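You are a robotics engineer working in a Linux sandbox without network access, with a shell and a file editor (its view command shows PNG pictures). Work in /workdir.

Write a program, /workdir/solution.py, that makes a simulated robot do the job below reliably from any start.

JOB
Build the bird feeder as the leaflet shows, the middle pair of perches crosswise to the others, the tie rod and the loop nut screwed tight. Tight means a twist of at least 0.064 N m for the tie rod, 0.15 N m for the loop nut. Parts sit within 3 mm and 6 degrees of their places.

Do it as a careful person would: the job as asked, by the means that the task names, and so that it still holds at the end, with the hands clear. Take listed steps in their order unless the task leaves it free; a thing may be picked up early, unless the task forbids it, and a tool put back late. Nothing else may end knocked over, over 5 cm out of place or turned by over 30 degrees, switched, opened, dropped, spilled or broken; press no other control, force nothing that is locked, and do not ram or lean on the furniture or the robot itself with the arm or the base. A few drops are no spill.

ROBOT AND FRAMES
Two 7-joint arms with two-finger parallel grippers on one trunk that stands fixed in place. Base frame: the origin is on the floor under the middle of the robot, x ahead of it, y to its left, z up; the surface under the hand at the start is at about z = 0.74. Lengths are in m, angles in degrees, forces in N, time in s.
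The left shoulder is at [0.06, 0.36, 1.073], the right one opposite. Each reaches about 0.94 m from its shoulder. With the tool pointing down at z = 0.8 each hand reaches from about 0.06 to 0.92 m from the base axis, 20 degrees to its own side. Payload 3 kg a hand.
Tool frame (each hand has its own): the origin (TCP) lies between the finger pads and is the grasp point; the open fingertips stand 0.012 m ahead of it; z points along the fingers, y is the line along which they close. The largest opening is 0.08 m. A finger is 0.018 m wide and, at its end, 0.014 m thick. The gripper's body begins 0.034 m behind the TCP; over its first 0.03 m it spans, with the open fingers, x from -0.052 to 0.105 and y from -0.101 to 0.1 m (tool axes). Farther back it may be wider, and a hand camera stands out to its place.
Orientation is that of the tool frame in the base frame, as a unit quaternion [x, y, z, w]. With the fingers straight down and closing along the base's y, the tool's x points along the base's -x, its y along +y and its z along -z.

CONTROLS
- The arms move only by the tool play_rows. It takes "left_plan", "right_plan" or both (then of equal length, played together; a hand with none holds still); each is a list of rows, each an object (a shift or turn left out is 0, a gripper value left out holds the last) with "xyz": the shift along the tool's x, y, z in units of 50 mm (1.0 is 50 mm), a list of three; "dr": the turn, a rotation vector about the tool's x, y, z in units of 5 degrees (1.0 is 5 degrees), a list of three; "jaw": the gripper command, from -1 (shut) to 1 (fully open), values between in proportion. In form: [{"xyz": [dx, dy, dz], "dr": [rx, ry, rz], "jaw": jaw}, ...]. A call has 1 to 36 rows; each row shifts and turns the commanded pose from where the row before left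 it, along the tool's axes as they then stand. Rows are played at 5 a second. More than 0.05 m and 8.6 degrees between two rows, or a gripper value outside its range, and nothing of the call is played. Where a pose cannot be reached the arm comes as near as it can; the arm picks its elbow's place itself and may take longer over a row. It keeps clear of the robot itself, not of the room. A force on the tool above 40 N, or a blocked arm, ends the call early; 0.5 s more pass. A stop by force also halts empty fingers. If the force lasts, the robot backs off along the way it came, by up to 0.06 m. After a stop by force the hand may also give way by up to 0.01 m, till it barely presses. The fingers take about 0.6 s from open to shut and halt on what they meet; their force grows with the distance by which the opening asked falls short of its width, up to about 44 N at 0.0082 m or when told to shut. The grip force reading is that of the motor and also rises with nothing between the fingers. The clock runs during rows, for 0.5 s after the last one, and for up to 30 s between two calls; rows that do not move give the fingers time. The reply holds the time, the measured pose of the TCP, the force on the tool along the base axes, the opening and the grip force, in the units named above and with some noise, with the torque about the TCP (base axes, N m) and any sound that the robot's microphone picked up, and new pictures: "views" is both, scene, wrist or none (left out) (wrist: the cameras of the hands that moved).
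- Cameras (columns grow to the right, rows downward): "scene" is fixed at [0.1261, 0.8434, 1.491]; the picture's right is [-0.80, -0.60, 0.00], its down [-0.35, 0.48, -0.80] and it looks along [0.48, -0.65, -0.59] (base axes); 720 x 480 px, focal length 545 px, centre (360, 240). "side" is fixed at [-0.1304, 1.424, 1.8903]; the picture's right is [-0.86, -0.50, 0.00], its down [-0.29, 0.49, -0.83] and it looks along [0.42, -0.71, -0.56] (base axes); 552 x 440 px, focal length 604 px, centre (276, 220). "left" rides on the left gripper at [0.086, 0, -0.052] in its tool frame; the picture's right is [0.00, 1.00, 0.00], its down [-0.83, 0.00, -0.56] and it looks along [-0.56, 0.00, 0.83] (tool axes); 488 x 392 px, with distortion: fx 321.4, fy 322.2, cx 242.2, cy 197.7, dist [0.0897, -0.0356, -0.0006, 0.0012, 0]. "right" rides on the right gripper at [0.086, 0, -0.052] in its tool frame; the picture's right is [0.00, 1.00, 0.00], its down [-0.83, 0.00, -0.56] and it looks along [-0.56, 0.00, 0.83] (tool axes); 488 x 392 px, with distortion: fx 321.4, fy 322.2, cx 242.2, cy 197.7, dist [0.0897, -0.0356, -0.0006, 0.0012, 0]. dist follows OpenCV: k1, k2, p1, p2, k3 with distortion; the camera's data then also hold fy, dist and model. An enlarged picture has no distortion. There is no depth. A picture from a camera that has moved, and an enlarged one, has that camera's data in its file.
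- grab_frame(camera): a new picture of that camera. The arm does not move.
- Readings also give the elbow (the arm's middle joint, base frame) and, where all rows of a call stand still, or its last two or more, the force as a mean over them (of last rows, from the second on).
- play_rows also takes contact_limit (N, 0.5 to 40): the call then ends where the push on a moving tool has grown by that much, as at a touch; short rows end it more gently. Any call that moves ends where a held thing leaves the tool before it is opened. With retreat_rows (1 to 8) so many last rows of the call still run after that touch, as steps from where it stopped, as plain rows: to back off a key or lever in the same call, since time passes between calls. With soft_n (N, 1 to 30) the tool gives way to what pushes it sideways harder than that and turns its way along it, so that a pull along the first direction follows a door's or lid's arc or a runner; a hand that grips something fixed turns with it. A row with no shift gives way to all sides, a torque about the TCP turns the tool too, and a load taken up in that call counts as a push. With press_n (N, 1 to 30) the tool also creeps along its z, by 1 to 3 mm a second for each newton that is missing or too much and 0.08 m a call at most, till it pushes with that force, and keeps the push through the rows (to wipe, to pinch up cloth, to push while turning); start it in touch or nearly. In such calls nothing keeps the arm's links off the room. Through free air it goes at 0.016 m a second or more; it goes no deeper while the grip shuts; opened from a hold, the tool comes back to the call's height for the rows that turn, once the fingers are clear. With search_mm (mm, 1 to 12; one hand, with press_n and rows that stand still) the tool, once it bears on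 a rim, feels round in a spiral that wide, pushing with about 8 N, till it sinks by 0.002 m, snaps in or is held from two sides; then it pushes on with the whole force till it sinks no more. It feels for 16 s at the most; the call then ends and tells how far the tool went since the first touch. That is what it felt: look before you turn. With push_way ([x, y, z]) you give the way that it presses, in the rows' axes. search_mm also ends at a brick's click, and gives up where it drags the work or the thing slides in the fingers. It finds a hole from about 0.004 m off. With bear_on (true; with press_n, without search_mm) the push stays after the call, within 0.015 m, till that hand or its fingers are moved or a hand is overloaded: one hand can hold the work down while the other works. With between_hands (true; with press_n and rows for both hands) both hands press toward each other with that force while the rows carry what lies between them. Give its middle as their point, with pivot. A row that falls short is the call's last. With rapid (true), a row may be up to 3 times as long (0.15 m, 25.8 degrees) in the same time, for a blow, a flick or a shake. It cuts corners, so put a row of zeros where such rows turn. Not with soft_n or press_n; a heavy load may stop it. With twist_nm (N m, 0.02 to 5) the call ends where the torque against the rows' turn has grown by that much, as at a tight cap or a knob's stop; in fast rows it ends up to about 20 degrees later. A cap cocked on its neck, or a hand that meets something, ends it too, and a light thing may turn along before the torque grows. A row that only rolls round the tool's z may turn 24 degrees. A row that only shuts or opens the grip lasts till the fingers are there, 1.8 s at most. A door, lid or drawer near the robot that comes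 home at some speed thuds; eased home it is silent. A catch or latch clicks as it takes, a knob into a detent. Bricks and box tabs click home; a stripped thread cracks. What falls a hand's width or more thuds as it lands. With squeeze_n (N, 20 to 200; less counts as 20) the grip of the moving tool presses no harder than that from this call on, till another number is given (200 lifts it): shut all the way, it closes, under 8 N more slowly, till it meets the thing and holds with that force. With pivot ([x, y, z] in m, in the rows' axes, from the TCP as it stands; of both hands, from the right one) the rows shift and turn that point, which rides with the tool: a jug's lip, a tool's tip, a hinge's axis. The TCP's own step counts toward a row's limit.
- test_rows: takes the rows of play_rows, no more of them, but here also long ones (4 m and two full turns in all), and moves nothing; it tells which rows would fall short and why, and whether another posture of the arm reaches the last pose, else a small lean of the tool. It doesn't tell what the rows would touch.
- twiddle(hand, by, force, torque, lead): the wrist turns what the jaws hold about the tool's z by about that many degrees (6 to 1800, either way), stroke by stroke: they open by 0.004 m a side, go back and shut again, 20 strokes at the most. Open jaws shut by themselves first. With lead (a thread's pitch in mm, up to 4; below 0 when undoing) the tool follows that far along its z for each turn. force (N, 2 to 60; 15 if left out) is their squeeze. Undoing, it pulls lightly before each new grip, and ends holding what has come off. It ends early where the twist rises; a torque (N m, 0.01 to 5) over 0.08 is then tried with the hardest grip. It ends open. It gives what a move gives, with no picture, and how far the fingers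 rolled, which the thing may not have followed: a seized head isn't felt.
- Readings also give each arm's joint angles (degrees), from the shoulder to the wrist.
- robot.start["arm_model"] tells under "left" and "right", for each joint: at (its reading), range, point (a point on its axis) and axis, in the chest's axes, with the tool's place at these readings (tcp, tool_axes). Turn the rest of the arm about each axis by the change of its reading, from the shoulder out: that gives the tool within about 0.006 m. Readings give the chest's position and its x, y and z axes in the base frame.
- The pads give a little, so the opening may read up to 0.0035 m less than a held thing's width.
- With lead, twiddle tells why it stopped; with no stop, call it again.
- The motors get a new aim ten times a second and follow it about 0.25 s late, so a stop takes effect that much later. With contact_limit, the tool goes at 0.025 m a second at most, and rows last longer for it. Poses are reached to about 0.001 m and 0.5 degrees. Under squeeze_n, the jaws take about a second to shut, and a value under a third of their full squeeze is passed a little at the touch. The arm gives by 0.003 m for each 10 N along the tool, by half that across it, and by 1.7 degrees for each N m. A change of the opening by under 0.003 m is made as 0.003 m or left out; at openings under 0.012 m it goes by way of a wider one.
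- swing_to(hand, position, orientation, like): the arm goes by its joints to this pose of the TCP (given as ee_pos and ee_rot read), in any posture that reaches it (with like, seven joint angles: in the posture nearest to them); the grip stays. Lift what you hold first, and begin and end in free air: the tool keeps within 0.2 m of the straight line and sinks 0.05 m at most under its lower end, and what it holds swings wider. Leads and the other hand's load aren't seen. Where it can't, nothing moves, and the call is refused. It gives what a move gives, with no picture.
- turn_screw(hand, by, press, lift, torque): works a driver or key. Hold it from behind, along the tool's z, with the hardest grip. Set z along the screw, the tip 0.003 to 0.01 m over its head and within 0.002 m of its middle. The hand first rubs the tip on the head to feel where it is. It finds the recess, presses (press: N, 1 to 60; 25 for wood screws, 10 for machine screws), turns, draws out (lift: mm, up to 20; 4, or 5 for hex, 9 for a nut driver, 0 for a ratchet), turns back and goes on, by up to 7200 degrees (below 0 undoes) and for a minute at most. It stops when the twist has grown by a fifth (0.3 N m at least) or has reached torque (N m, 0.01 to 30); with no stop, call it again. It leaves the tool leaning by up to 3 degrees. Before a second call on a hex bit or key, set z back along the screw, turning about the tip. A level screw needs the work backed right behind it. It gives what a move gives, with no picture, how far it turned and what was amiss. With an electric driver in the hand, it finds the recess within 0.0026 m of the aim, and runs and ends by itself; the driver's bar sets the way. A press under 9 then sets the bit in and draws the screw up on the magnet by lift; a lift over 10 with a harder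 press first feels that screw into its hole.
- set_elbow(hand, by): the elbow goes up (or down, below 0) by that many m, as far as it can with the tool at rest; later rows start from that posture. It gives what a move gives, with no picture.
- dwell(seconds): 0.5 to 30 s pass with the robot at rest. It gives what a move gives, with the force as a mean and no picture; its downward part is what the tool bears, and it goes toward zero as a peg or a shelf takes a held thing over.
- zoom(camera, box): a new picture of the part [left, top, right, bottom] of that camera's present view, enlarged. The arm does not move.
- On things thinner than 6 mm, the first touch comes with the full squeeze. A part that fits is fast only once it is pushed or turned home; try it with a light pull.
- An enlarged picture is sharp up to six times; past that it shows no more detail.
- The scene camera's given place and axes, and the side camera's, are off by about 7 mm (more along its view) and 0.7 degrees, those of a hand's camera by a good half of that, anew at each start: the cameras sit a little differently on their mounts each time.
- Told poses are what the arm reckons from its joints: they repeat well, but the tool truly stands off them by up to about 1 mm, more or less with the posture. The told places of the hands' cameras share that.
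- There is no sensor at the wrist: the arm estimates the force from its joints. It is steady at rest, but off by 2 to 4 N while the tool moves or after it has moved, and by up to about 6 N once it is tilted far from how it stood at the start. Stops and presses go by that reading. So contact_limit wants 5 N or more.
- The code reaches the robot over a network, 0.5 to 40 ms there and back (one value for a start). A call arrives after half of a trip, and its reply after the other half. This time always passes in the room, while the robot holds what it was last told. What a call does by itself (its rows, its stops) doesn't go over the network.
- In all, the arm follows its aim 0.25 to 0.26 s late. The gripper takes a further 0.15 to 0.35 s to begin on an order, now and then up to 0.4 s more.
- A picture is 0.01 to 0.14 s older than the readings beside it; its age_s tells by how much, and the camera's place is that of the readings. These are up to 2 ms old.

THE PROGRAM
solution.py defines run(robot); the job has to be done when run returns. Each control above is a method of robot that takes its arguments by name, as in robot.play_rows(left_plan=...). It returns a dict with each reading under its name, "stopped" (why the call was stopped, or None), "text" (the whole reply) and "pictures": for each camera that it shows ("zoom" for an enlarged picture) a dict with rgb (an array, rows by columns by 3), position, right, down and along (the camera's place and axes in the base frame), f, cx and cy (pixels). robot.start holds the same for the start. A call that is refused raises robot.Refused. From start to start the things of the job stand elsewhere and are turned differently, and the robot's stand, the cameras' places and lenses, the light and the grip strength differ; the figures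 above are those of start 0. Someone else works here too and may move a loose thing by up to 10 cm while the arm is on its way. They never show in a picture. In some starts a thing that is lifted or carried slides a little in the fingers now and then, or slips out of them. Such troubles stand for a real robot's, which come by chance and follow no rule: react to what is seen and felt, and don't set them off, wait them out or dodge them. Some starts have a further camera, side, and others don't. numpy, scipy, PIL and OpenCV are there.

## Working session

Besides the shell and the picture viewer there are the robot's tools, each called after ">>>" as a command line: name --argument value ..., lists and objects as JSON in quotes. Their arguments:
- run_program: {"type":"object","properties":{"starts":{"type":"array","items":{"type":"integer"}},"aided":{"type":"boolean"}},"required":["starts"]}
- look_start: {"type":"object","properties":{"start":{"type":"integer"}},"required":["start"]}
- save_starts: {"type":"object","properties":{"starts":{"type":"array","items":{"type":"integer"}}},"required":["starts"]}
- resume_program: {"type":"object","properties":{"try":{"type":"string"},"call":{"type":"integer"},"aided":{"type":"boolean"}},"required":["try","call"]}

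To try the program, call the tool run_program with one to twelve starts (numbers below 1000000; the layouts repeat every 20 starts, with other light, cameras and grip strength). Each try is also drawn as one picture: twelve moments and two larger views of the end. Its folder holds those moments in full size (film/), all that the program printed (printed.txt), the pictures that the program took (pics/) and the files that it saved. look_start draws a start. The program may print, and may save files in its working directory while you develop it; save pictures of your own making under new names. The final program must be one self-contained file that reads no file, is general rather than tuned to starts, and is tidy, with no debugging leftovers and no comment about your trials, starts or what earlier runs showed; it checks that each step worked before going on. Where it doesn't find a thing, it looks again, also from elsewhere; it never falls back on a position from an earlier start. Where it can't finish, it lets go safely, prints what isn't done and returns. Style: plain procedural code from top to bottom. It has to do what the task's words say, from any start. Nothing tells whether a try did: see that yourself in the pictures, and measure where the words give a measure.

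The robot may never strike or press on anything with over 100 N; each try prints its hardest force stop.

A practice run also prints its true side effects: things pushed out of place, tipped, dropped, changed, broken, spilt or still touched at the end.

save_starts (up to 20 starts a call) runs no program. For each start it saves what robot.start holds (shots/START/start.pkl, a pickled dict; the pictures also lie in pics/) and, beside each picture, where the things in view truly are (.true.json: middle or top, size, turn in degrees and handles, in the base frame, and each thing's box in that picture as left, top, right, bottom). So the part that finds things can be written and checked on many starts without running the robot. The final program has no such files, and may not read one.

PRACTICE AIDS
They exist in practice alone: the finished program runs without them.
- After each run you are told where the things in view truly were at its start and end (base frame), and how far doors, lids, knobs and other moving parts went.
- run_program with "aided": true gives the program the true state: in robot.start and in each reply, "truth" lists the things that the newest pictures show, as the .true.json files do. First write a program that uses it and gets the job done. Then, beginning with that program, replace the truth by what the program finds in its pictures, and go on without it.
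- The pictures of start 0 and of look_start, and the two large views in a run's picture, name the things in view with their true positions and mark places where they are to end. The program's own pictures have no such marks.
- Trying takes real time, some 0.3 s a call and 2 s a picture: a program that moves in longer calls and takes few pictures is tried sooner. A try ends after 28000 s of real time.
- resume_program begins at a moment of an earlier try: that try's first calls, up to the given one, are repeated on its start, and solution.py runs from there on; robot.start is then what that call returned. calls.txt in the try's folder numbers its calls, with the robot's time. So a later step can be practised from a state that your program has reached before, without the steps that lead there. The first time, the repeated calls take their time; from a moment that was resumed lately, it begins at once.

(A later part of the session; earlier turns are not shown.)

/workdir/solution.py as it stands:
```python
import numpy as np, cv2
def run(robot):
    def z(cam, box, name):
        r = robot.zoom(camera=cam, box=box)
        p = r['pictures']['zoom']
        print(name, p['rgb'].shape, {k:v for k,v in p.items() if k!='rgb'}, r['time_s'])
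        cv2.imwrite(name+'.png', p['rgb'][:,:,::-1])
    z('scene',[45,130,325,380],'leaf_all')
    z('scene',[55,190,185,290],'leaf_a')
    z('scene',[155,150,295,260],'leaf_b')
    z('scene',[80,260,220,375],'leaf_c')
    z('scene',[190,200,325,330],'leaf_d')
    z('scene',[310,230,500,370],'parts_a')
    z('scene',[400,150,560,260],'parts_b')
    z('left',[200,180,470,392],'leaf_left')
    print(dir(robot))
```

>>> run_program --starts '[0]' --aided true

```text
start 0: the program crashed; ended at 0 s after 1 calls; force stops 0; side effects: none; picture: runs/002_start0/film.png
truly, at the start (base frame, m): feeder dish middle [0.595, 0.028, 0.75], turned 173.0 degrees; seed cone middle [0.492, 0.382, 0.754], turned 149.0 degrees; port block middle [0.38, 0.133, 0.759], turned -79.0 degrees; perch middle [0.73, -0.099, 0.746], turned 173.0 degrees; perch middle [0.632, -0.17, 0.761], turned 179.0 degrees; seed tube middle [0.38, 0.28, 0.765], turned 109.0 degrees; port block middle [0.48, 0.233, 0.759], turned -104.0 degrees; perch middle [0.632, -0.206, 0.761], turned 179.0 degrees; perch middle [0.631, -0.242, 0.761], turned 179.0 degrees; seed tube middle [0.407, 0.404, 0.765], turned 107.0 degrees; port block middle [0.615, 0.203, 0.759], turned -148.0 degrees; perch middle [0.631, -0.278, 0.761], turned 179.0 degrees; perch middle [0.63, -0.314, 0.761], turned 179.0 degrees; seed tube middle [0.571, 0.369, 0.765], turned -57.0 degrees; feeder roof middle [0.448, -0.159, 0.76], turned -12.0 degrees; tie rod middle [0.652, -0.361, 0.888], turned -91.0 degrees
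truly, at the end (base frame, m): feeder dish middle [0.595, 0.028, 0.75], turned 173.0 degrees; seed cone middle [0.492, 0.382, 0.754], turned 149.0 degrees; port block middle [0.38, 0.133, 0.759], turned -79.0 degrees; perch middle [0.73, -0.099, 0.746], turned 173.0 degrees; perch middle [0.632, -0.17, 0.761], turned 179.0 degrees; seed tube middle [0.38, 0.28, 0.765], turned 109.0 degrees; port block middle [0.48, 0.233, 0.759], turned -104.0 degrees; perch middle [0.632, -0.206, 0.761], turned 179.0 degrees; perch middle [0.631, -0.242, 0.761], turned 179.0 degrees; seed tube middle [0.407, 0.404, 0.765], turned 107.0 degrees; port block middle [0.615, 0.203, 0.759], turned -148.0 degrees; perch middle [0.631, -0.278, 0.761], turned 179.0 degrees; perch middle [0.63, -0.314, 0.761], turned 179.0 degrees; seed tube middle [0.571, 0.369, 0.765], turned -57.0 degrees; feeder roof middle [0.448, -0.159, 0.76], turned -12.0 degrees; tie rod middle [0.652, -0.361, 0.888], turned -91.0 degrees
Traceback (most recent call last):
  File "solution.py", line 8, in run
    z('scene',[45,130,325,380],'leaf_all')
    ~^^^^^^^^^^^^^^^^^^^^^^^^^^^^^^^^^^^^^
  File "solution.py", line 6, in z
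    print(name, p['rgb'].shape, {k:v for k,v in p.items() if k!='rgb'}, r['time_s'])
                                                                        ~^^^^^^^^^^
KeyError: 'time_s'
```

```bash
cd /workdir; sed -i "s/, r\['time_s'\])/, list(r), r['text'])/" solution.py; ls runs/002_start0 runs/002_start0/*; cat runs/002_start0/calls.txt
```

```text
runs/002_start0/calls.txt
runs/002_start0/film.png
runs/002_start0/printed.txt
runs/002_start0/solution.py

runs/002_start0:
calls.txt
film
film.png
pics
printed.txt
solution.py

runs/002_start0/film:
00_0s.png
01_0s.png
02_0s.png
03_0s.png
04_0s.png
05_0s.png
06_0s.png
07_0s.png
08_0s.png
09_0s.png
10_0s.png
11_0s.png

runs/002_start0/pics:
000_left.json
000_left.png
000_right.json
000_right.png
000_scene.json
000_scene.png
000_side.json
000_side.png
001_zoom.json
001_zoom.png
1 0.1 s zoom
```

>>> run_program --starts '[0]' --aided true

```text
start 0: the program ran to its end; ended at 0 s after 8 calls; force stops 0; side effects: none; picture: runs/003_start0/film.png
truly, at the start (base frame, m): feeder dish middle [0.595, 0.028, 0.75], turned 173.0 degrees; seed cone middle [0.492, 0.382, 0.754], turned 149.0 degrees; port block middle [0.38, 0.133, 0.759], turned -79.0 degrees; perch middle [0.73, -0.099, 0.746], turned 173.0 degrees; perch middle [0.632, -0.17, 0.761], turned 179.0 degrees; seed tube middle [0.38, 0.28, 0.765], turned 109.0 degrees; port block middle [0.48, 0.233, 0.759], turned -104.0 degrees; perch middle [0.632, -0.206, 0.761], turned 179.0 degrees; perch middle [0.631, -0.242, 0.761], turned 179.0 degrees; seed tube middle [0.407, 0.404, 0.765], turned 107.0 degrees; port block middle [0.615, 0.203, 0.759], turned -148.0 degrees; perch middle [0.631, -0.278, 0.761], turned 179.0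 degrees; perch middle [0.63, -0.314, 0.761], turned 179.0 degrees; seed tube middle [0.571, 0.369, 0.765], turned -57.0 degrees; feeder roof middle [0.448, -0.159, 0.76], turned -12.0 degrees; tie rod middle [0.652, -0.361, 0.888], turned -91.0 degrees
truly, at the end (base frame, m): feeder dish middle [0.595, 0.028, 0.75], turned 173.0 degrees; seed cone middle [0.492, 0.382, 0.754], turned 149.0 degrees; port block middle [0.38, 0.133, 0.759], turned -79.0 degrees; perch middle [0.73, -0.099, 0.746], turned 173.0 degrees; perch middle [0.632, -0.17, 0.761], turned 179.0 degrees; seed tube middle [0.38, 0.28, 0.765], turned 109.0 degrees; port block middle [0.48, 0.233, 0.759], turned -104.0 degrees; perch middle [0.632, -0.206, 0.761], turned 179.0 degrees; perch middle [0.631, -0.242, 0.761], turned 179.0 degrees; seed tube middle [0.407, 0.404, 0.765], turned 107.0 degrees; port block middle [0.615, 0.203, 0.759], turned -148.0 degrees; perch middle [0.631, -0.278, 0.761], turned 179.0 degrees; perch middle [0.63, -0.314, 0.761], turned 179.0 degrees; seed tube middle [0.571, 0.369, 0.765], turned -57.0 degrees; feeder roof middle [0.448, -0.159, 0.76], turned -12.0 degrees; tie rod middle [0.652, -0.361, 0.888], turned -91.0 degrees
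res'] 4.36 times; it has an f, cx and cy of its own
leaf_c (480, 720, 3) {'position': array([0.1261, 0.8434, 1.491 ]), 'right': array([-0.8033, -0.5955,  0.    ]), 'down': array([-0.3534,  0.4767, -0.8049]), 'along': array([ 0.4794, -0.6466, -0.5934]), 'f': 2273.6, 'cx': 1236.5, 'cy': -83.5, 'age_s': 0.114} ['stopped', 'text', '4.17 times; it has an f, cx and cy of its own', 'truth', 'pictures'] 4.17 times; it has an f, cx and cy of its own
leaf_d (480, 720, 3) {'position': array([0.1261, 0.8434, 1.491 ]), 'right': array([-0.8033, -0.5955,  0.    ]), 'down': array([-0.3534,  0.4767, -0.8049]), 'along': array([ 0.4794, -0.6466, -0.5934]), 'f': 2011.2, 'cx': 738.5, 'cy': 147.7, 'age_s': 0.097} ['stopped', 'text', '3.69 times; it has an f, cx and cy of its own', 'truth', 'pictures'] 3.69 times; it has an f, cx and cy of its own
parts_a (480, 720, 3) {'position': array([0.1261, 0.8434, 1.491 ]), 'right': array([-0.8033, -0.5955,  0.    ]), 'down': array([-0.3534,  0.4767, -0.8049]), 'along': array([ 0.4794, -0.6466, -0.5934]), 'f': 1867.6, 'cx': 205.7, 'cy': 34.3, 'age_s': 0.113} ['stopped', 'text', '3.43 times; it has an f, cx and cy of its own', 'truth', 'pictures'] 3.43 times; it has an f, cx and cy of its own
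parts_b (480, 720, 3) {'position': array([0.1261, 0.8434, 1.491 ]), 'right': array([-0.8033, -0.5955,  0.    ]), 'down': array([-0.3534,  0.4767, -0.8049]), 'along': array([ 0.4794, -0.6466, -0.5934]), 'f': 2376.9, 'cx': -163.6, 'cy': 392.7, 'age_s': 0.106} ['stopped', 'text', '4.36 times; it has an f, cx and cy of its own', 'truth', 'pictures'] 4.36 times; it has an f, cx and cy of its own
leaf_left (392, 488, 3) {'position': array([0.4537, 0.1948, 1.1844]), 'right': array([1.0e-04, 1.0e+00, 1.6e-03]), 'down': array([ 0.8289, -0.0009,  0.5595]), 'along': array([ 0.5595,  0.0013, -0.8289]), 'f': 599.0, 'cx': 78.5, 'cy': 36.2, 'age_s': 0.117} ['stopped', 'text', '1.86 times; it has an f, cx and cy of its own', 'truth', 'pictures'] 1.86 times; it has an f, cx and cy of its own
['Refused', '__class__', '__copy__', '__deepcopy__', '__delattr__', '__dict__', '__dir__', '__doc__', '__eq__', '__firstlineno__', '__format__', '__ge__', '__getattr__', '__getattribute__', '__getstate__', '__gt__', '__hash__', '__init__', '__init_subclass__', '__le__', '__lt__', '__module__', '__ne__', '__new__', '__reduce__', '__reduce_ex__', '__repr__', '__setattr__', '__sizeof__', '__static_attributes__', '__str__', '__subclasshook__', '__weakref__', '_answer', '_n', 'start']
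```

```bash
cd /workdir; ls runs/003_start0; python3 -c "
import cv2, numpy as np
t=[cv2.imread(f'runs/003_start0/{n}.png') for n in ['leaf_a','leaf_b','leaf_c','leaf_d']]
cv2.imwrite('v/a.png',np.vstack([np.hstack(t[:2]),np.hstack(t[2:])]))
t=[cv2.imread(f'runs/003_start0/{n}.png') for n in ['parts_a','parts_b']]
cv2.imwrite('v/b.png',np.hstack(t))
"
```

```text
calls.txt
film
film.png
leaf_a.png
leaf_all.png
leaf_b.png
leaf_c.png
leaf_d.png
leaf_left.png
parts_a.png
parts_b.png
pics
printed.txt
solution.py
```

View /workdir/v/a.png

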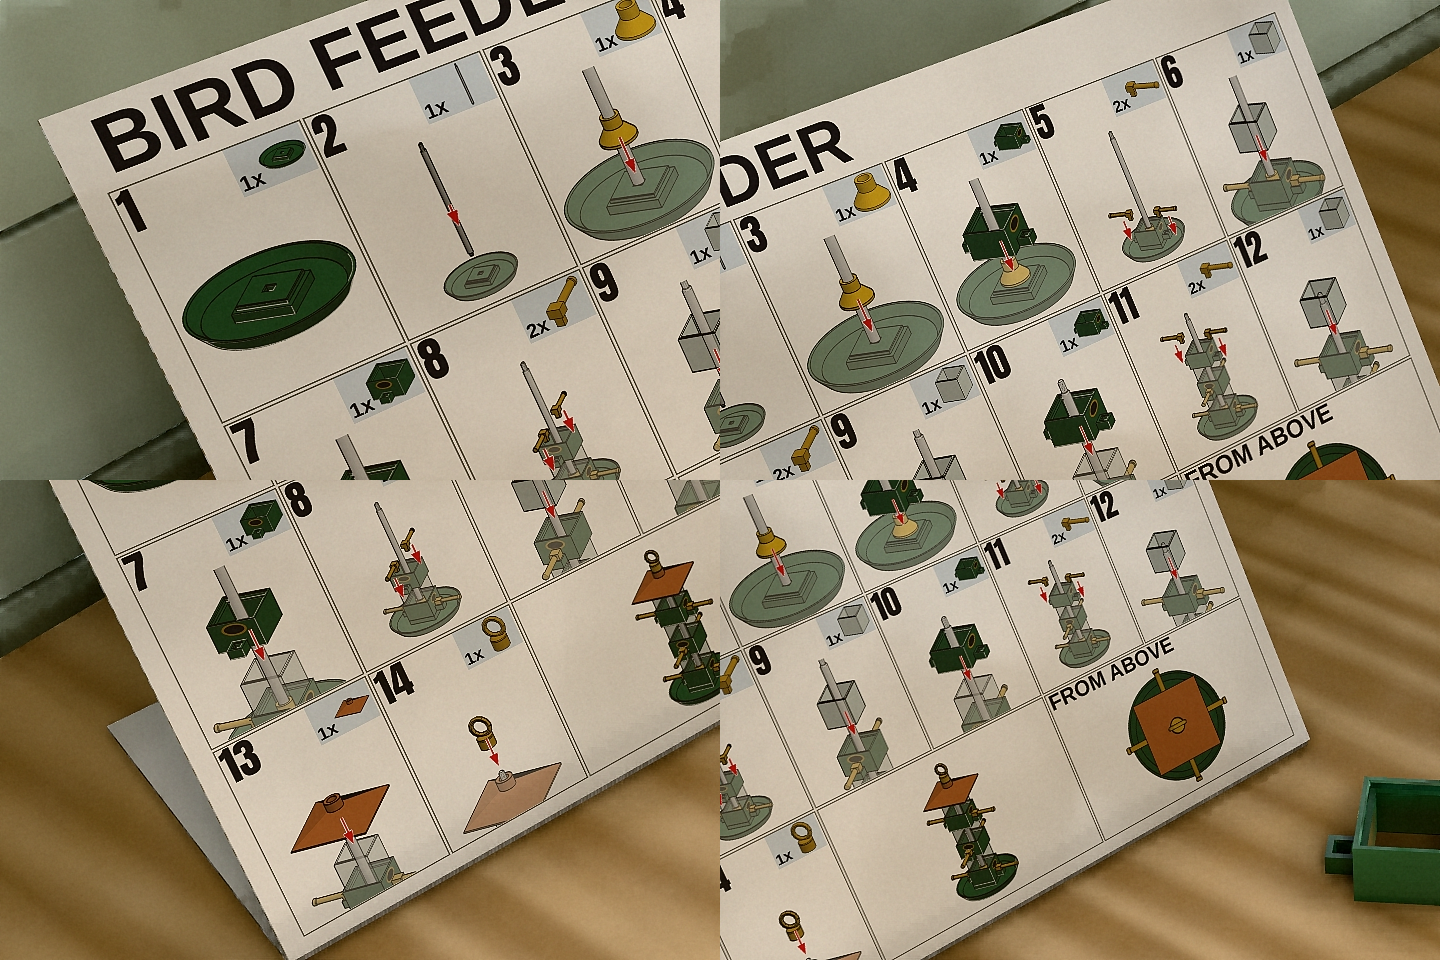

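View /workdir/v/b.png

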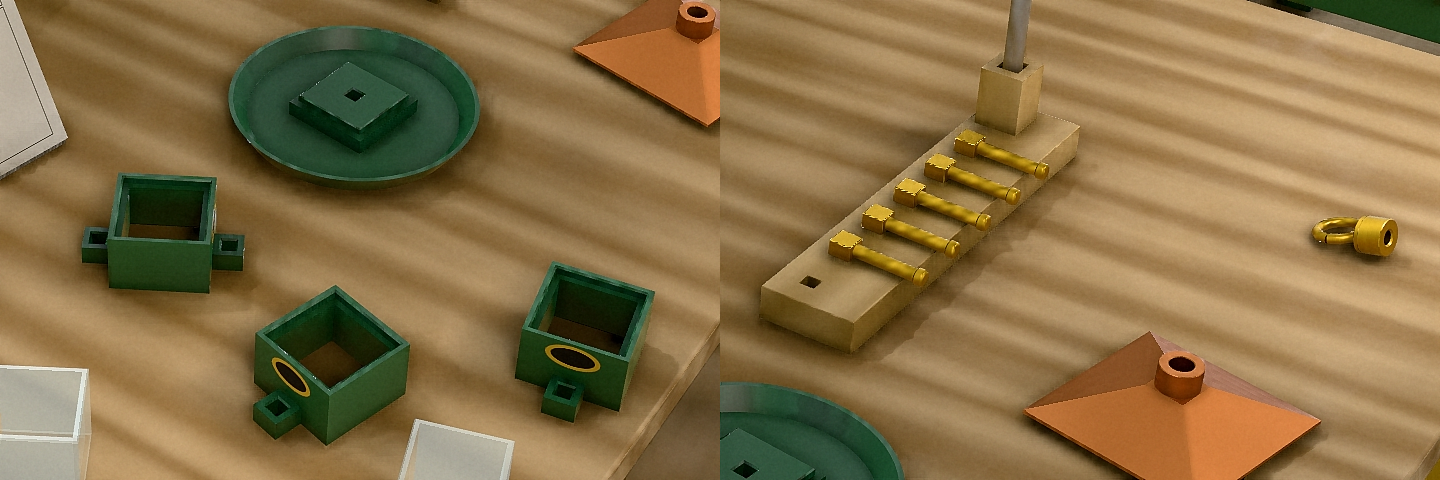

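View /workdir/v/sc8.png

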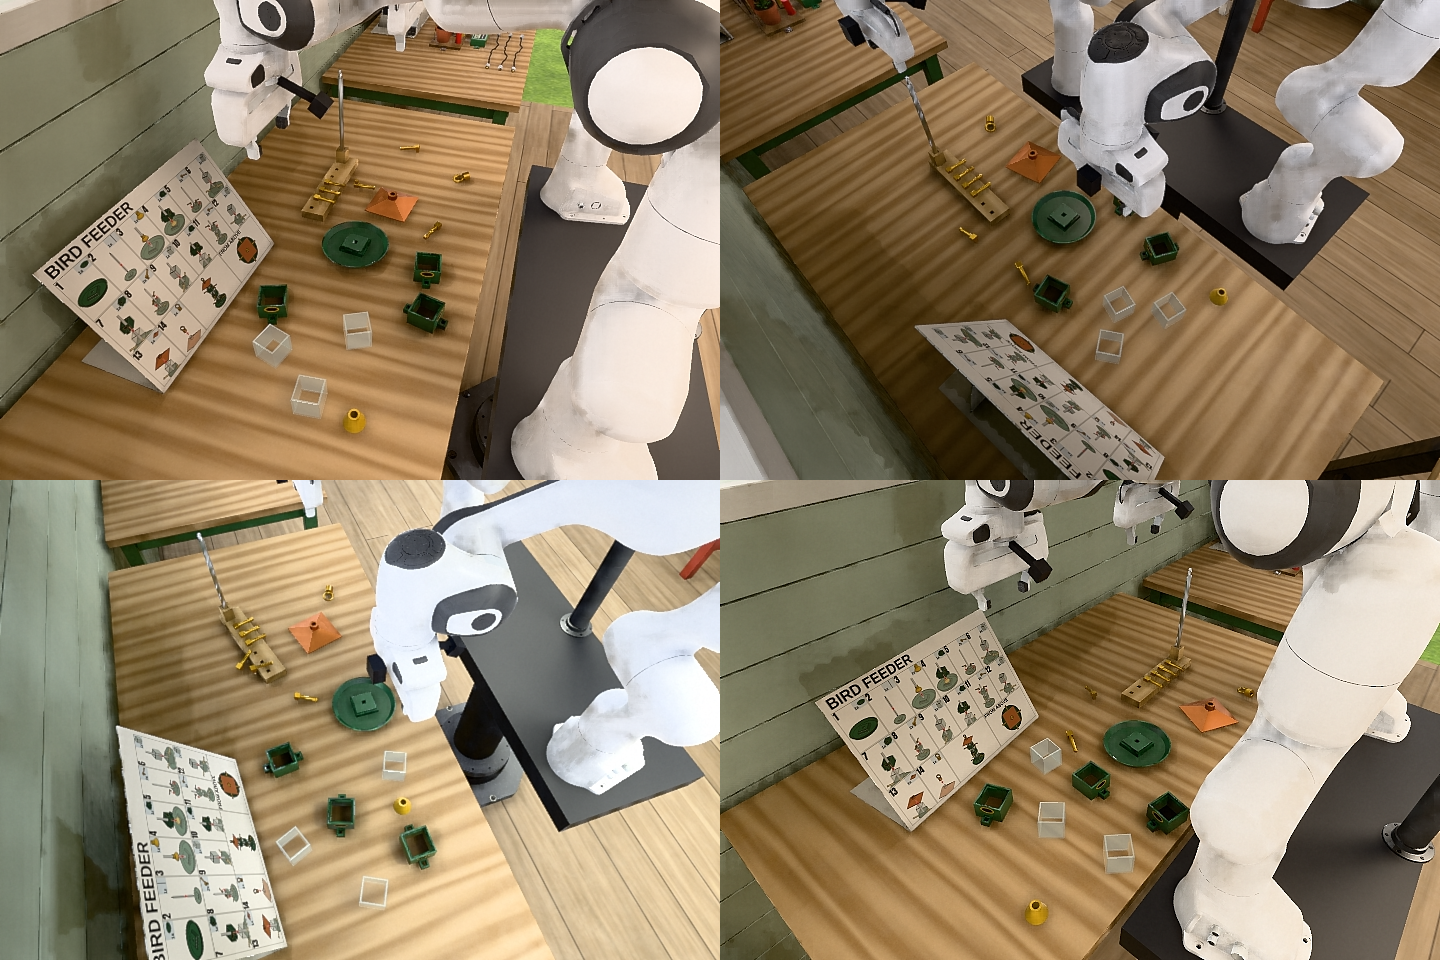

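View /workdir/v/sc12.png

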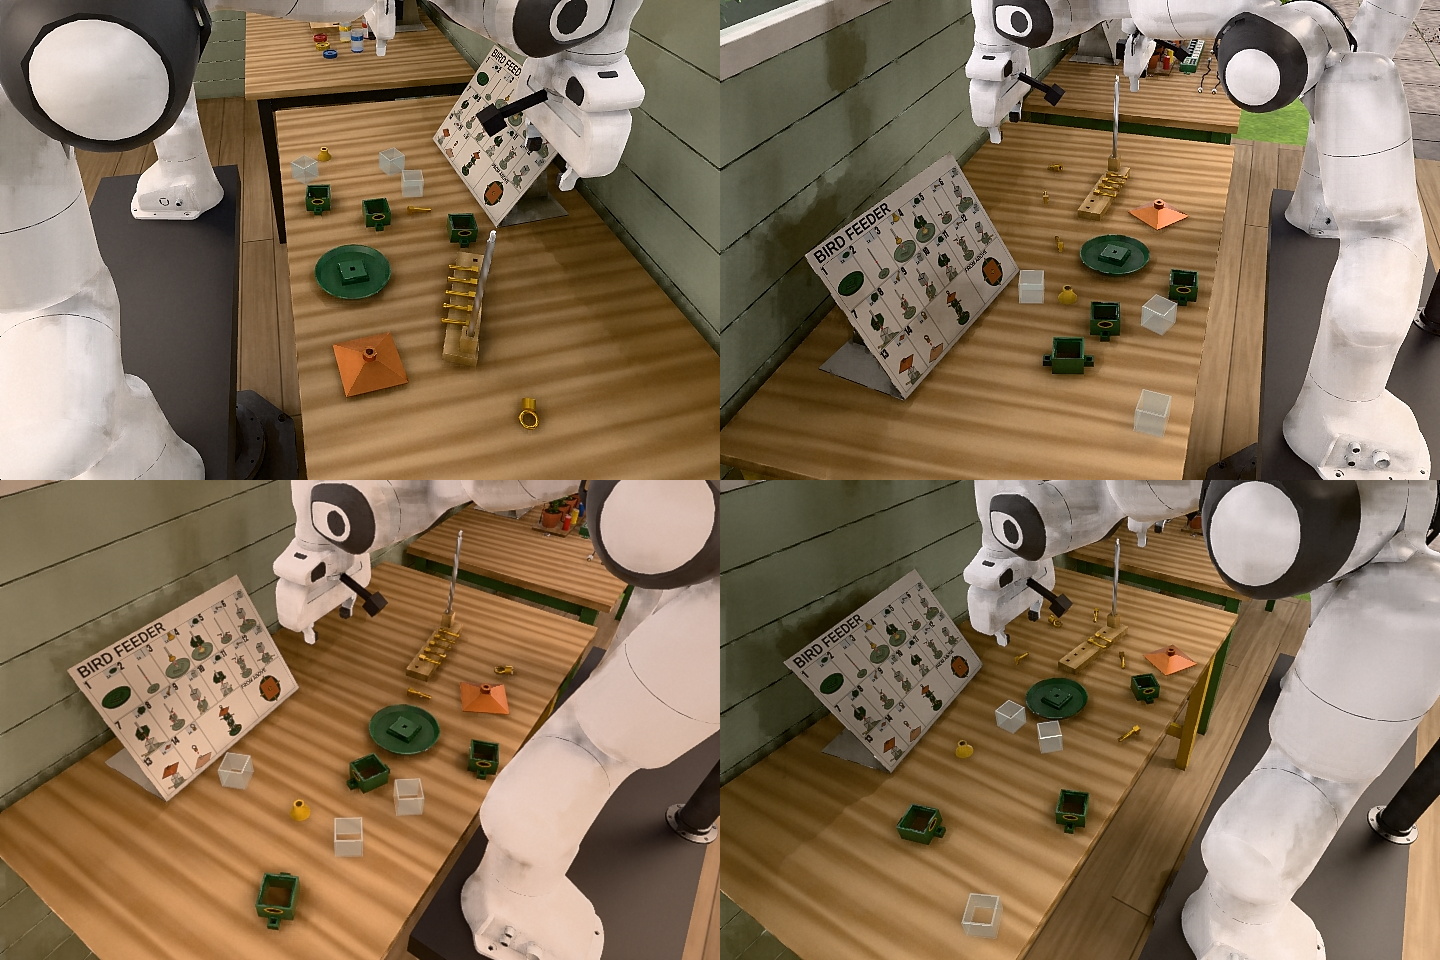

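View /workdir/v/sc16.png

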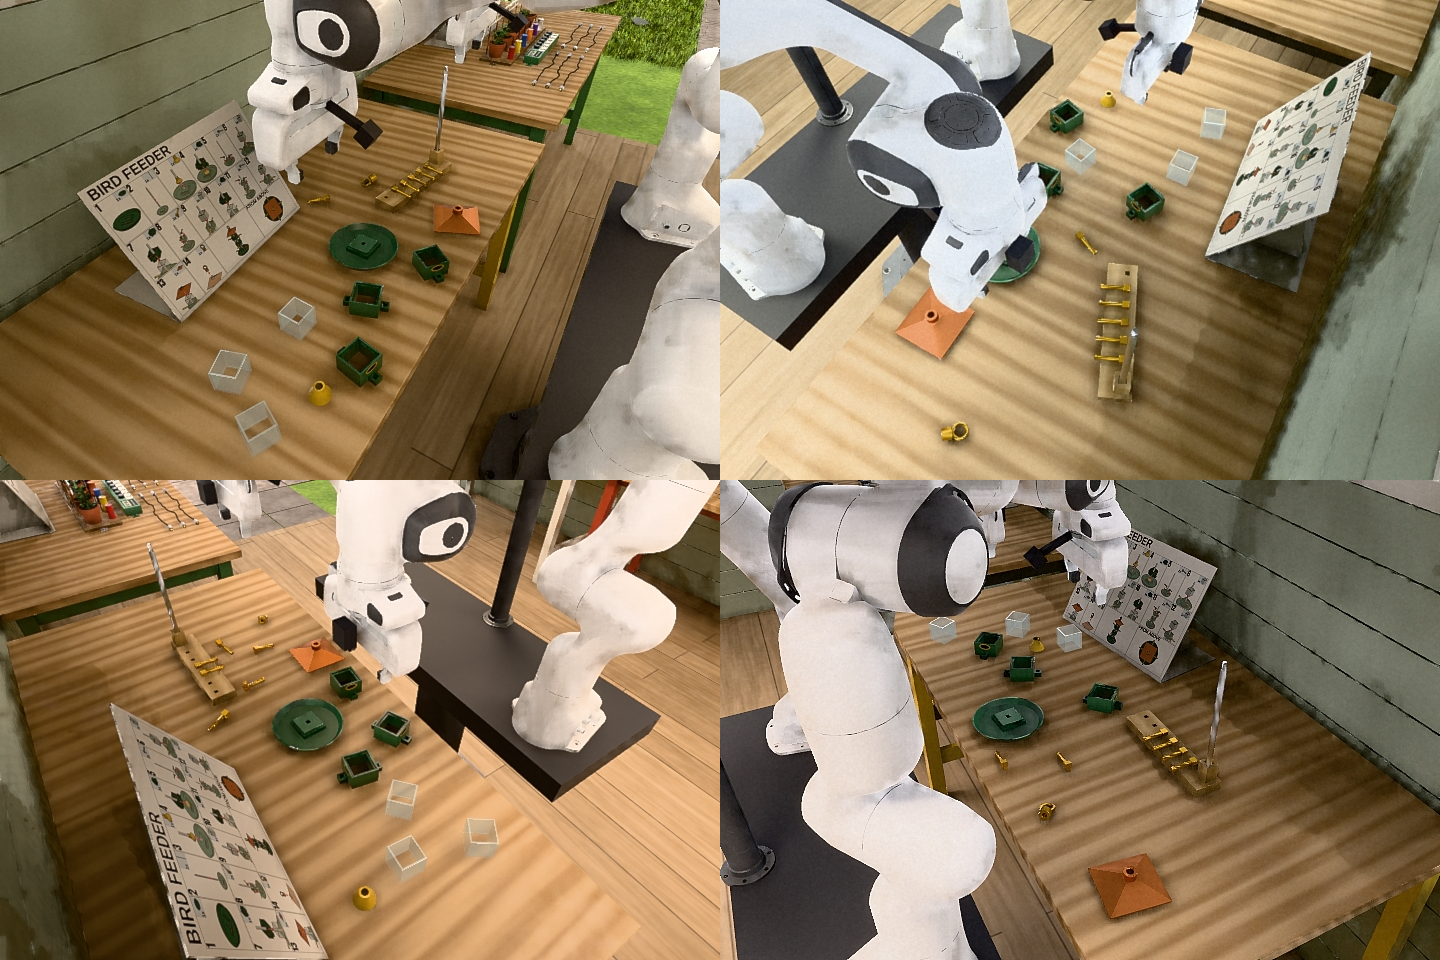

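```bash
cd /workdir
cat > lib0.py <<'EOF'
import numpy as np, cv2, pickle
from scipy.spatial.transform import Rotation as Rot
S = {}
def rv(v): return Rot.from_rotvec(v).as_matrix()
def rz(a): return rv([0,0,np.radians(a)])
def ry(a): return rv([0,np.radians(a),0])
def rx(a): return rv([np.radians(a),0,0])
DOWN = np.diag([-1.,1,-1])
def tool(yaw, tilt=0): return rz(yaw) @ ry(-tilt) @ DOWN
def note(r):
    if 'left_ee_pos' in r: S['r'] = r
    if 'truth' in r: S['truth'] = r['truth']
    return r
def pose(h):
    r = S['r']; return np.array(r[h+'_ee_pos']), Rot.from_quat(r[h+'_ee_rot']).as_matrix()
def rows_to(p0, R0, p1, R1, step=0.045, turn=8.0):
    w = Rot.from_matrix(R0.T @ R1).as_rotvec()
    n = max(1, int(np.ceil(max(np.linalg.norm(p1-p0)/step, np.degrees(np.linalg.norm(w))/turn))))
    out = []
    for i in range(n):
        R = R0 @ rv(w*i/n)
        out.append({'xyz': (R.T @ (p1-p0)/n/0.05).tolist(), 'dr': (np.degrees(w)/n/5).tolist()})
    return out
def move(h, p, R=None, jaw=None, step=0.045, turn=8.0, **kw):
    p0, R0 = pose(h); p = np.array(p, float)
    if R is None: R = R0
    rows = rows_to(p0, R0, p, R, step, turn)
    if jaw is not None: rows[0]['jaw'] = jaw
    for i in range(0, len(rows), 36):
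        r = note(S['robot'].play_rows(**{h+'_plan': rows[i:i+36]}, **kw))
        if r['stopped']: break
    q, Q = pose(h)
    print('move', h, np.round(p,4), 'err', np.round((q-p)*1000,1), round(np.degrees(Rot.from_matrix(Q.T@R).magnitude()),2), 'F', r[h+'_ft_force'], 'gap', r[h+'_finger_gap'], 't', r['time_s'], r['stopped'])
    return r
def swing(h, p, R, like=None):
    kw = {} if like is None else {'like': list(like)}
    r = note(S['robot'].swing_to(hand=h, position=list(map(float,p)), orientation=Rot.from_matrix(R).as_quat().tolist(), **kw))
    print('swing', h, np.round(p,3), r[h+'_joint angles'], r['time_s'], r['stopped'])
    return r
def jaw(h, gap, **kw):
    r = note(S['robot'].play_rows(**{h+'_plan': [{'jaw': float(np.clip(gap/0.04-1,-1,1))}]}, **kw))
    print('jaw', h, gap, '->', r[h+'_finger_gap'], r[h+'_grasp_force'], r['stopped'])
    return r
def proj(c, P):
    d = np.array(P)-c['position']
    return np.array([c['cx']+c['f']*(d@c['right'])/(d@c['along']), c['cy']+c['f']*(d@c['down'])/(d@c['along'])])
CAMP = np.array([0.086,0,-0.052]); CAMR = np.array([[0,1,0],[-0.8285,0,-0.56],[-0.56,0,0.8285]]).T
def handcam(h):
    p,R = pose(h); A = R@CAMR
    return dict(position=p+R@CAMP, right=A[:,0], down=A[:,1], along=A[:,2], f=321.4, cx=242.2, cy=197.7)
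def save(name, r, key):
    c = dict(r['pictures'][key]); c['read'] = {k:v for k,v in S['r'].items() if k not in('pictures','truth')}; c['truth']=r.get('truth')
    pickle.dump(c, open(name+'.pkl','wb')); cv2.imwrite(name+'.png', c['rgb'][:,:,::-1]); return c
def snap(cam, name):
    return save(name, note(S['robot'].grab_frame(camera=cam)), cam)
def zoomat(cam, P, size, name):
    c = handcam(cam) if cam in ('left','right') else S['robot'].start['pictures'][cam]
    H,W = S['robot'].start['pictures'][cam]['rgb'].shape[:2]
    u = proj(c,P); hh = min(H/2-1, c['f']*size/2/((np.array(P)-c['position'])@c['along'])); hw = hh*W/H
    u = np.clip(u,[hw,hh],[W-hw,H-hh])
    return save(name, note(S['robot'].zoom(camera=cam, box=[float(x) for x in (u[0]-hw,u[1]-hh,u[0]+hw,u[1]+hh)])), 'zoom')
def lookat(h, P, yaw, tilt, dist, lift=True):
    R = tool(yaw, tilt); p = np.array(P) - R@CAMR[:,2]*dist - R@CAMP
    return move(h, p, R)
def begin(robot):
    S['robot'] = robot; note(robot.start)
EOF
cat > e1.py <<'EOF'
def run(robot):
    begin(robot)
    print(robot.start['truth'] if 'truth' in robot.start else None)
    for name,P,sz,views in [('dish',[0.595,0.028,0.75],0.16,[(0,-34,0.25),(-7,15,0.25)]),('block',[0.48,0.233,0.759],0.085,[(0,-34,0.22),(-14,25,0.25),(-60,10,0.22)]),
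                      ('tube',[0.571,0.369,0.765],0.085,[(0,-34,0.22),(0,15,0.22)]),('cone',[0.492,0.382,0.754],0.06,[(0,-34,0.22),(0,25,0.27)])]:
        for k,(yaw,tilt,d) in enumerate(views):
            lookat('left',P,yaw,tilt,d); zoomat('left',P,sz,f'{name}{k}')
            if name=='dish': zoomat('left',P,0.07,f'{name}c{k}')
    move('left',[0.45,0.4,1.15],tool(0))
    move('right',[0.45,-0.15,1.1],tool(0))
    for name,P,sz,views in [('roof',[0.448,-0.159,0.76],0.14,[(0,-34,0.25),(-12,25,0.27)]),('perch',[0.73,-0.099,0.746],0.06,[(0,-34,0.2),(-60,15,0.22)]),('rack',[0.632,-0.17,0.761],0.08,[(0,-34,0.2),(-60,15,0.22)])]:
        for k,(yaw,tilt,d) in enumerate(views):
            lookat('right',P,yaw,tilt,d); zoomat('right',P,sz,f'{name}{k}')
    move('right',[0.45,-0.15,1.1],tool(0))
    move('right',[0.42,-0.36,1.1],tool(0))
    snap('right','rightall')
    P=[0.652,-0.361,1.02]
    lookat('right',P,0,45,0.25); zoomat('right',P,0.06,'rodtop')
EOF
cat lib0.py e1.py > solution.py
```

```text
(no output)
```

>>> run_program --starts '[0]' --aided true

```text
start 0: the program ran to its end; ended at 48 s after 39 calls; force stops 0; side effects: none; picture: runs/004_start0/film.png
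truly, at the start (base frame, m): feeder dish middle [0.595, 0.028, 0.75], turned 173.0 degrees; seed cone middle [0.492, 0.382, 0.754], turned 149.0 degrees; port block middle [0.38, 0.133, 0.759], turned -79.0 degrees; perch middle [0.73, -0.099, 0.746], turned 173.0 degrees; perch middle [0.632, -0.17, 0.761], turned 179.0 degrees; seed tube middle [0.38, 0.28, 0.765], turned 109.0 degrees; port block middle [0.48, 0.233, 0.759], turned -104.0 degrees; perch middle [0.632, -0.206, 0.761], turned 179.0 degrees; perch middle [0.631, -0.242, 0.761], turned 179.0 degrees; seed tube middle [0.407, 0.404, 0.765], turned 107.0 degrees; port block middle [0.615, 0.203, 0.759], turned -148.0 degrees; perch middle [0.631, -0.278, 0.761], turned 179.0 degrees; perch middle [0.63, -0.314, 0.761], turned 179.0 degrees; seed tube middle [0.571, 0.369, 0.765], turned -57.0 degrees; feeder roof middle [0.448, -0.159, 0.76], turned -12.0 degrees; tie rod middle [0.652, -0.361, 0.888], turned -91.0 degrees
truly, at the end (base frame, m): feeder dish middle [0.595, 0.028, 0.75], turned 173.0 degrees; seed cone middle [0.492, 0.382, 0.754], turned 149.0 degrees; port block middle [0.38, 0.133, 0.759], turned -79.0 degrees; perch middle [0.73, -0.099, 0.746], turned 173.0 degrees; perch middle [0.632, -0.17, 0.761], turned 179.0 degrees; seed tube middle [0.38, 0.28, 0.765], turned 109.0 degrees; port block middle [0.48, 0.233, 0.759], turned -104.0 degrees; perch middle [0.632, -0.206, 0.761], turned 179.0 degrees; perch middle [0.631, -0.242, 0.761], turned 179.0 degrees; seed tube middle [0.407, 0.404, 0.765], turned 107.0 degrees; port block middle [0.615, 0.203, 0.759], turned -148.0 degrees; perch middle [0.631, -0.278, 0.761], turned 179.0 degrees; perch middle [0.63, -0.314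, 0.761], turned 179.0 degrees; seed tube middle [0.571, 0.369, 0.765], turned -57.0 degrees; feeder roof middle [0.448, -0.159, 0.76], turned -12.0 degrees; tie rod middle [0.652, -0.361, 0.888], turned -91.0 degrees
': [0.059, 0.014, 0.021], 'yaw': 179.0, 'tilt': 2, 'foot_top_z': [0.75, 0.772]}, {'name': 'seed tube', 'centre': [0.571, 0.369, 0.765], 'size': [0.05, 0.05, 0.05], 'yaw': -57.0, 'tilt': 0, 'foot_top_z': [0.74, 0.79]}, {'name': 'feeder roof', 'centre': [0.448, -0.159, 0.76], 'size': [0.11, 0.11, 0.04], 'yaw': -12.0, 'tilt': 0, 'foot_top_z': [0.74, 0.78]}, {'name': 'tie rod', 'centre': [0.652, -0.361, 0.888], 'size': [0.012, 0.012, 0.288], 'yaw': -91.0, 'tilt': 0, 'foot_top_z': [0.744, 1.032]}]
move left [0.637  0.028  0.9088] err [0.1 1.3 1. ] 0.18 F [1.0, 0.8, -3.8] gap 0.08 t 2.7 None
move left [0.5034 0.0392 0.8859] err [ 0.2 -1.9 -1.3] 0.24 F [0.2, 2.3, -2.7] gap 0.08 t 5.5 None
move left [0.522  0.233  0.8878] err [-0.1  1.1  0.8] 0.25 F [1.2, 1.5, -2.8] gap 0.08 t 7.7 None
move left [0.3689 0.2607 0.8768] err [ 0.4 -0.9  0.2] 0.47 F [0.9, 2.5, -3.6] gap 0.08 t 12.3 None
move left [0.4504 0.2843 0.8808] err [ 0.2 -0.3  0.3] 0.22 F [-0.2, 2.1, -0.9] gap 0.08 t 14.2 None
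move left [0.613  0.369  0.8938] err [-0.9  0.2 -0.6] 0.36 F [0.1, 3.2, -2.7] gap 0.08 t 17.6 None
move left [0.5014 0.369  0.8812] err [-1.1  0.1  0.9] 0.45 F [1.0, 1.3, -3.4] gap 0.08 t 19.6 None
move left [0.534  0.382  0.8828] err [ 1.2  0.1 -0.2] 0.46 F [0.2, 1.0, -3.1] gap 0.08 t 21.6 None
move left [0.3603 0.382  0.8821] err [-0.8  0.4 -0.8] 0.31 F [1.5, 1.7, -2.2] gap 0.08 t 23.9 None
move left [0.45 0.4  1.15] err [ -84.4  -17.7 -255.6] 24.02 F [-0.7, 2.5, -4.4] gap 0.08 t 25.0 None
move right [ 0.45 -0.15  1.1 ] err [-0.2 -0.1 -0.5] 0.28 F [0.4, 0.3, 1.7] gap 0.08 t 26.3 None
move right [ 0.49   -0.159   0.9188] err [-1.   0.8  0.6] 0.66 F [-0.4, -0.3, 0.8] gap 0.08 t 27.9 None
move right [ 0.3192 -0.1316  0.8881] err [ 0.6  0.2 -1. ] 0.48 F [-0.1, 0.0, 0.0] gap 0.08 t 30.5 None
move right [ 0.772  -0.099   0.8548] err [-51.7  -2.4   3.2] 7.05 F [0.8, -1.4, -0.1] gap 0.08 t 33.8 None
move right [ 0.6952 -0.0387  0.8622] err [0.1 0.6 0.4] 0.22 F [0.9, -0.6, 0.6] gap 0.08 t 36.2 None
move right [ 0.674  -0.17    0.8698] err [-0.3 -0.2  0.3] 0.24 F [0.3, -0.4, 2.0] gap 0.08 t 38.8 None
move right [ 0.5972 -0.1097  0.8772] err [ 0.8 -0.7 -0.1] 0.33 F [2.4, -0.7, 2.4] gap 0.08 t 41.4 None
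move right [ 0.45 -0.15  1.1 ] err [-0.9 -0.1 -0.4] 0.38 F [-0.2, 0.1, -0.8] gap 0.08 t 43.5 None
move right [ 0.42 -0.36  1.1 ] err [ 0.5  0.2 -0.1] 0.41 F [-1.2, -0.8, 1.0] gap 0.08 t 45.8 None
move right [ 0.5041 -0.361   1.0915] err [-0.2  0.3  0.5] 0.34 F [1.9, -0.5, 1.8] gap 0.08 t 47.6 None
```

```bash
cd /workdir; cat > mont.py <<'EOF'
import sys, cv2, numpy as np
def mont(files, out, cols=3, w=None):
    ims=[cv2.imread(f) if isinstance(f,str) else f for f in files]
    if w: ims=[cv2.resize(i,(w,int(i.shape[0]*w/i.shape[1])),interpolation=cv2.INTER_AREA if w<i.shape[1] else cv2.INTER_CUBIC) for i in ims]
    H=max(i.shape[0] for i in ims); W=max(i.shape[1] for i in ims); cols=min(cols,len(ims))
    M=np.zeros((H*((len(ims)+cols-1)//cols),W*cols,3),np.uint8)
    for k,i in enumerate(ims): M[k//cols*H:k//cols*H+i.shape[0],k%cols*W:k%cols*W+i.shape[1]]=i
    cv2.imwrite(out,M)
if __name__=='__main__':
    d=sys.argv[1]; cols=int(sys.argv[2]); w=int(sys.argv[3])
    mont([f'{d}/{n}.png' for n in sys.argv[4:]],'/workdir/v/a.png',cols,w or None)
EOF
python3 mont.py runs/004_start0 3 0 dish0 dishc0 dishc1 block0 block1 block2 tube0 tube1 cone0; cp v/a.png v/b.png;  python3 mont.py runs/004_start0 3 0 cone1 roof0 roof1 perch0 perch1 rack0 rack1 rightall rodtop; sed -n 18,24p runs/004_start0/calls.txt
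```

```text
18 21.6 s zoom
19 23.9 s play_rows
20 24.0 s zoom
21 25.0 s play_rows
22 26.3 s play_rows
23 27.9 s play_rows
24 27.9 s zoom
```

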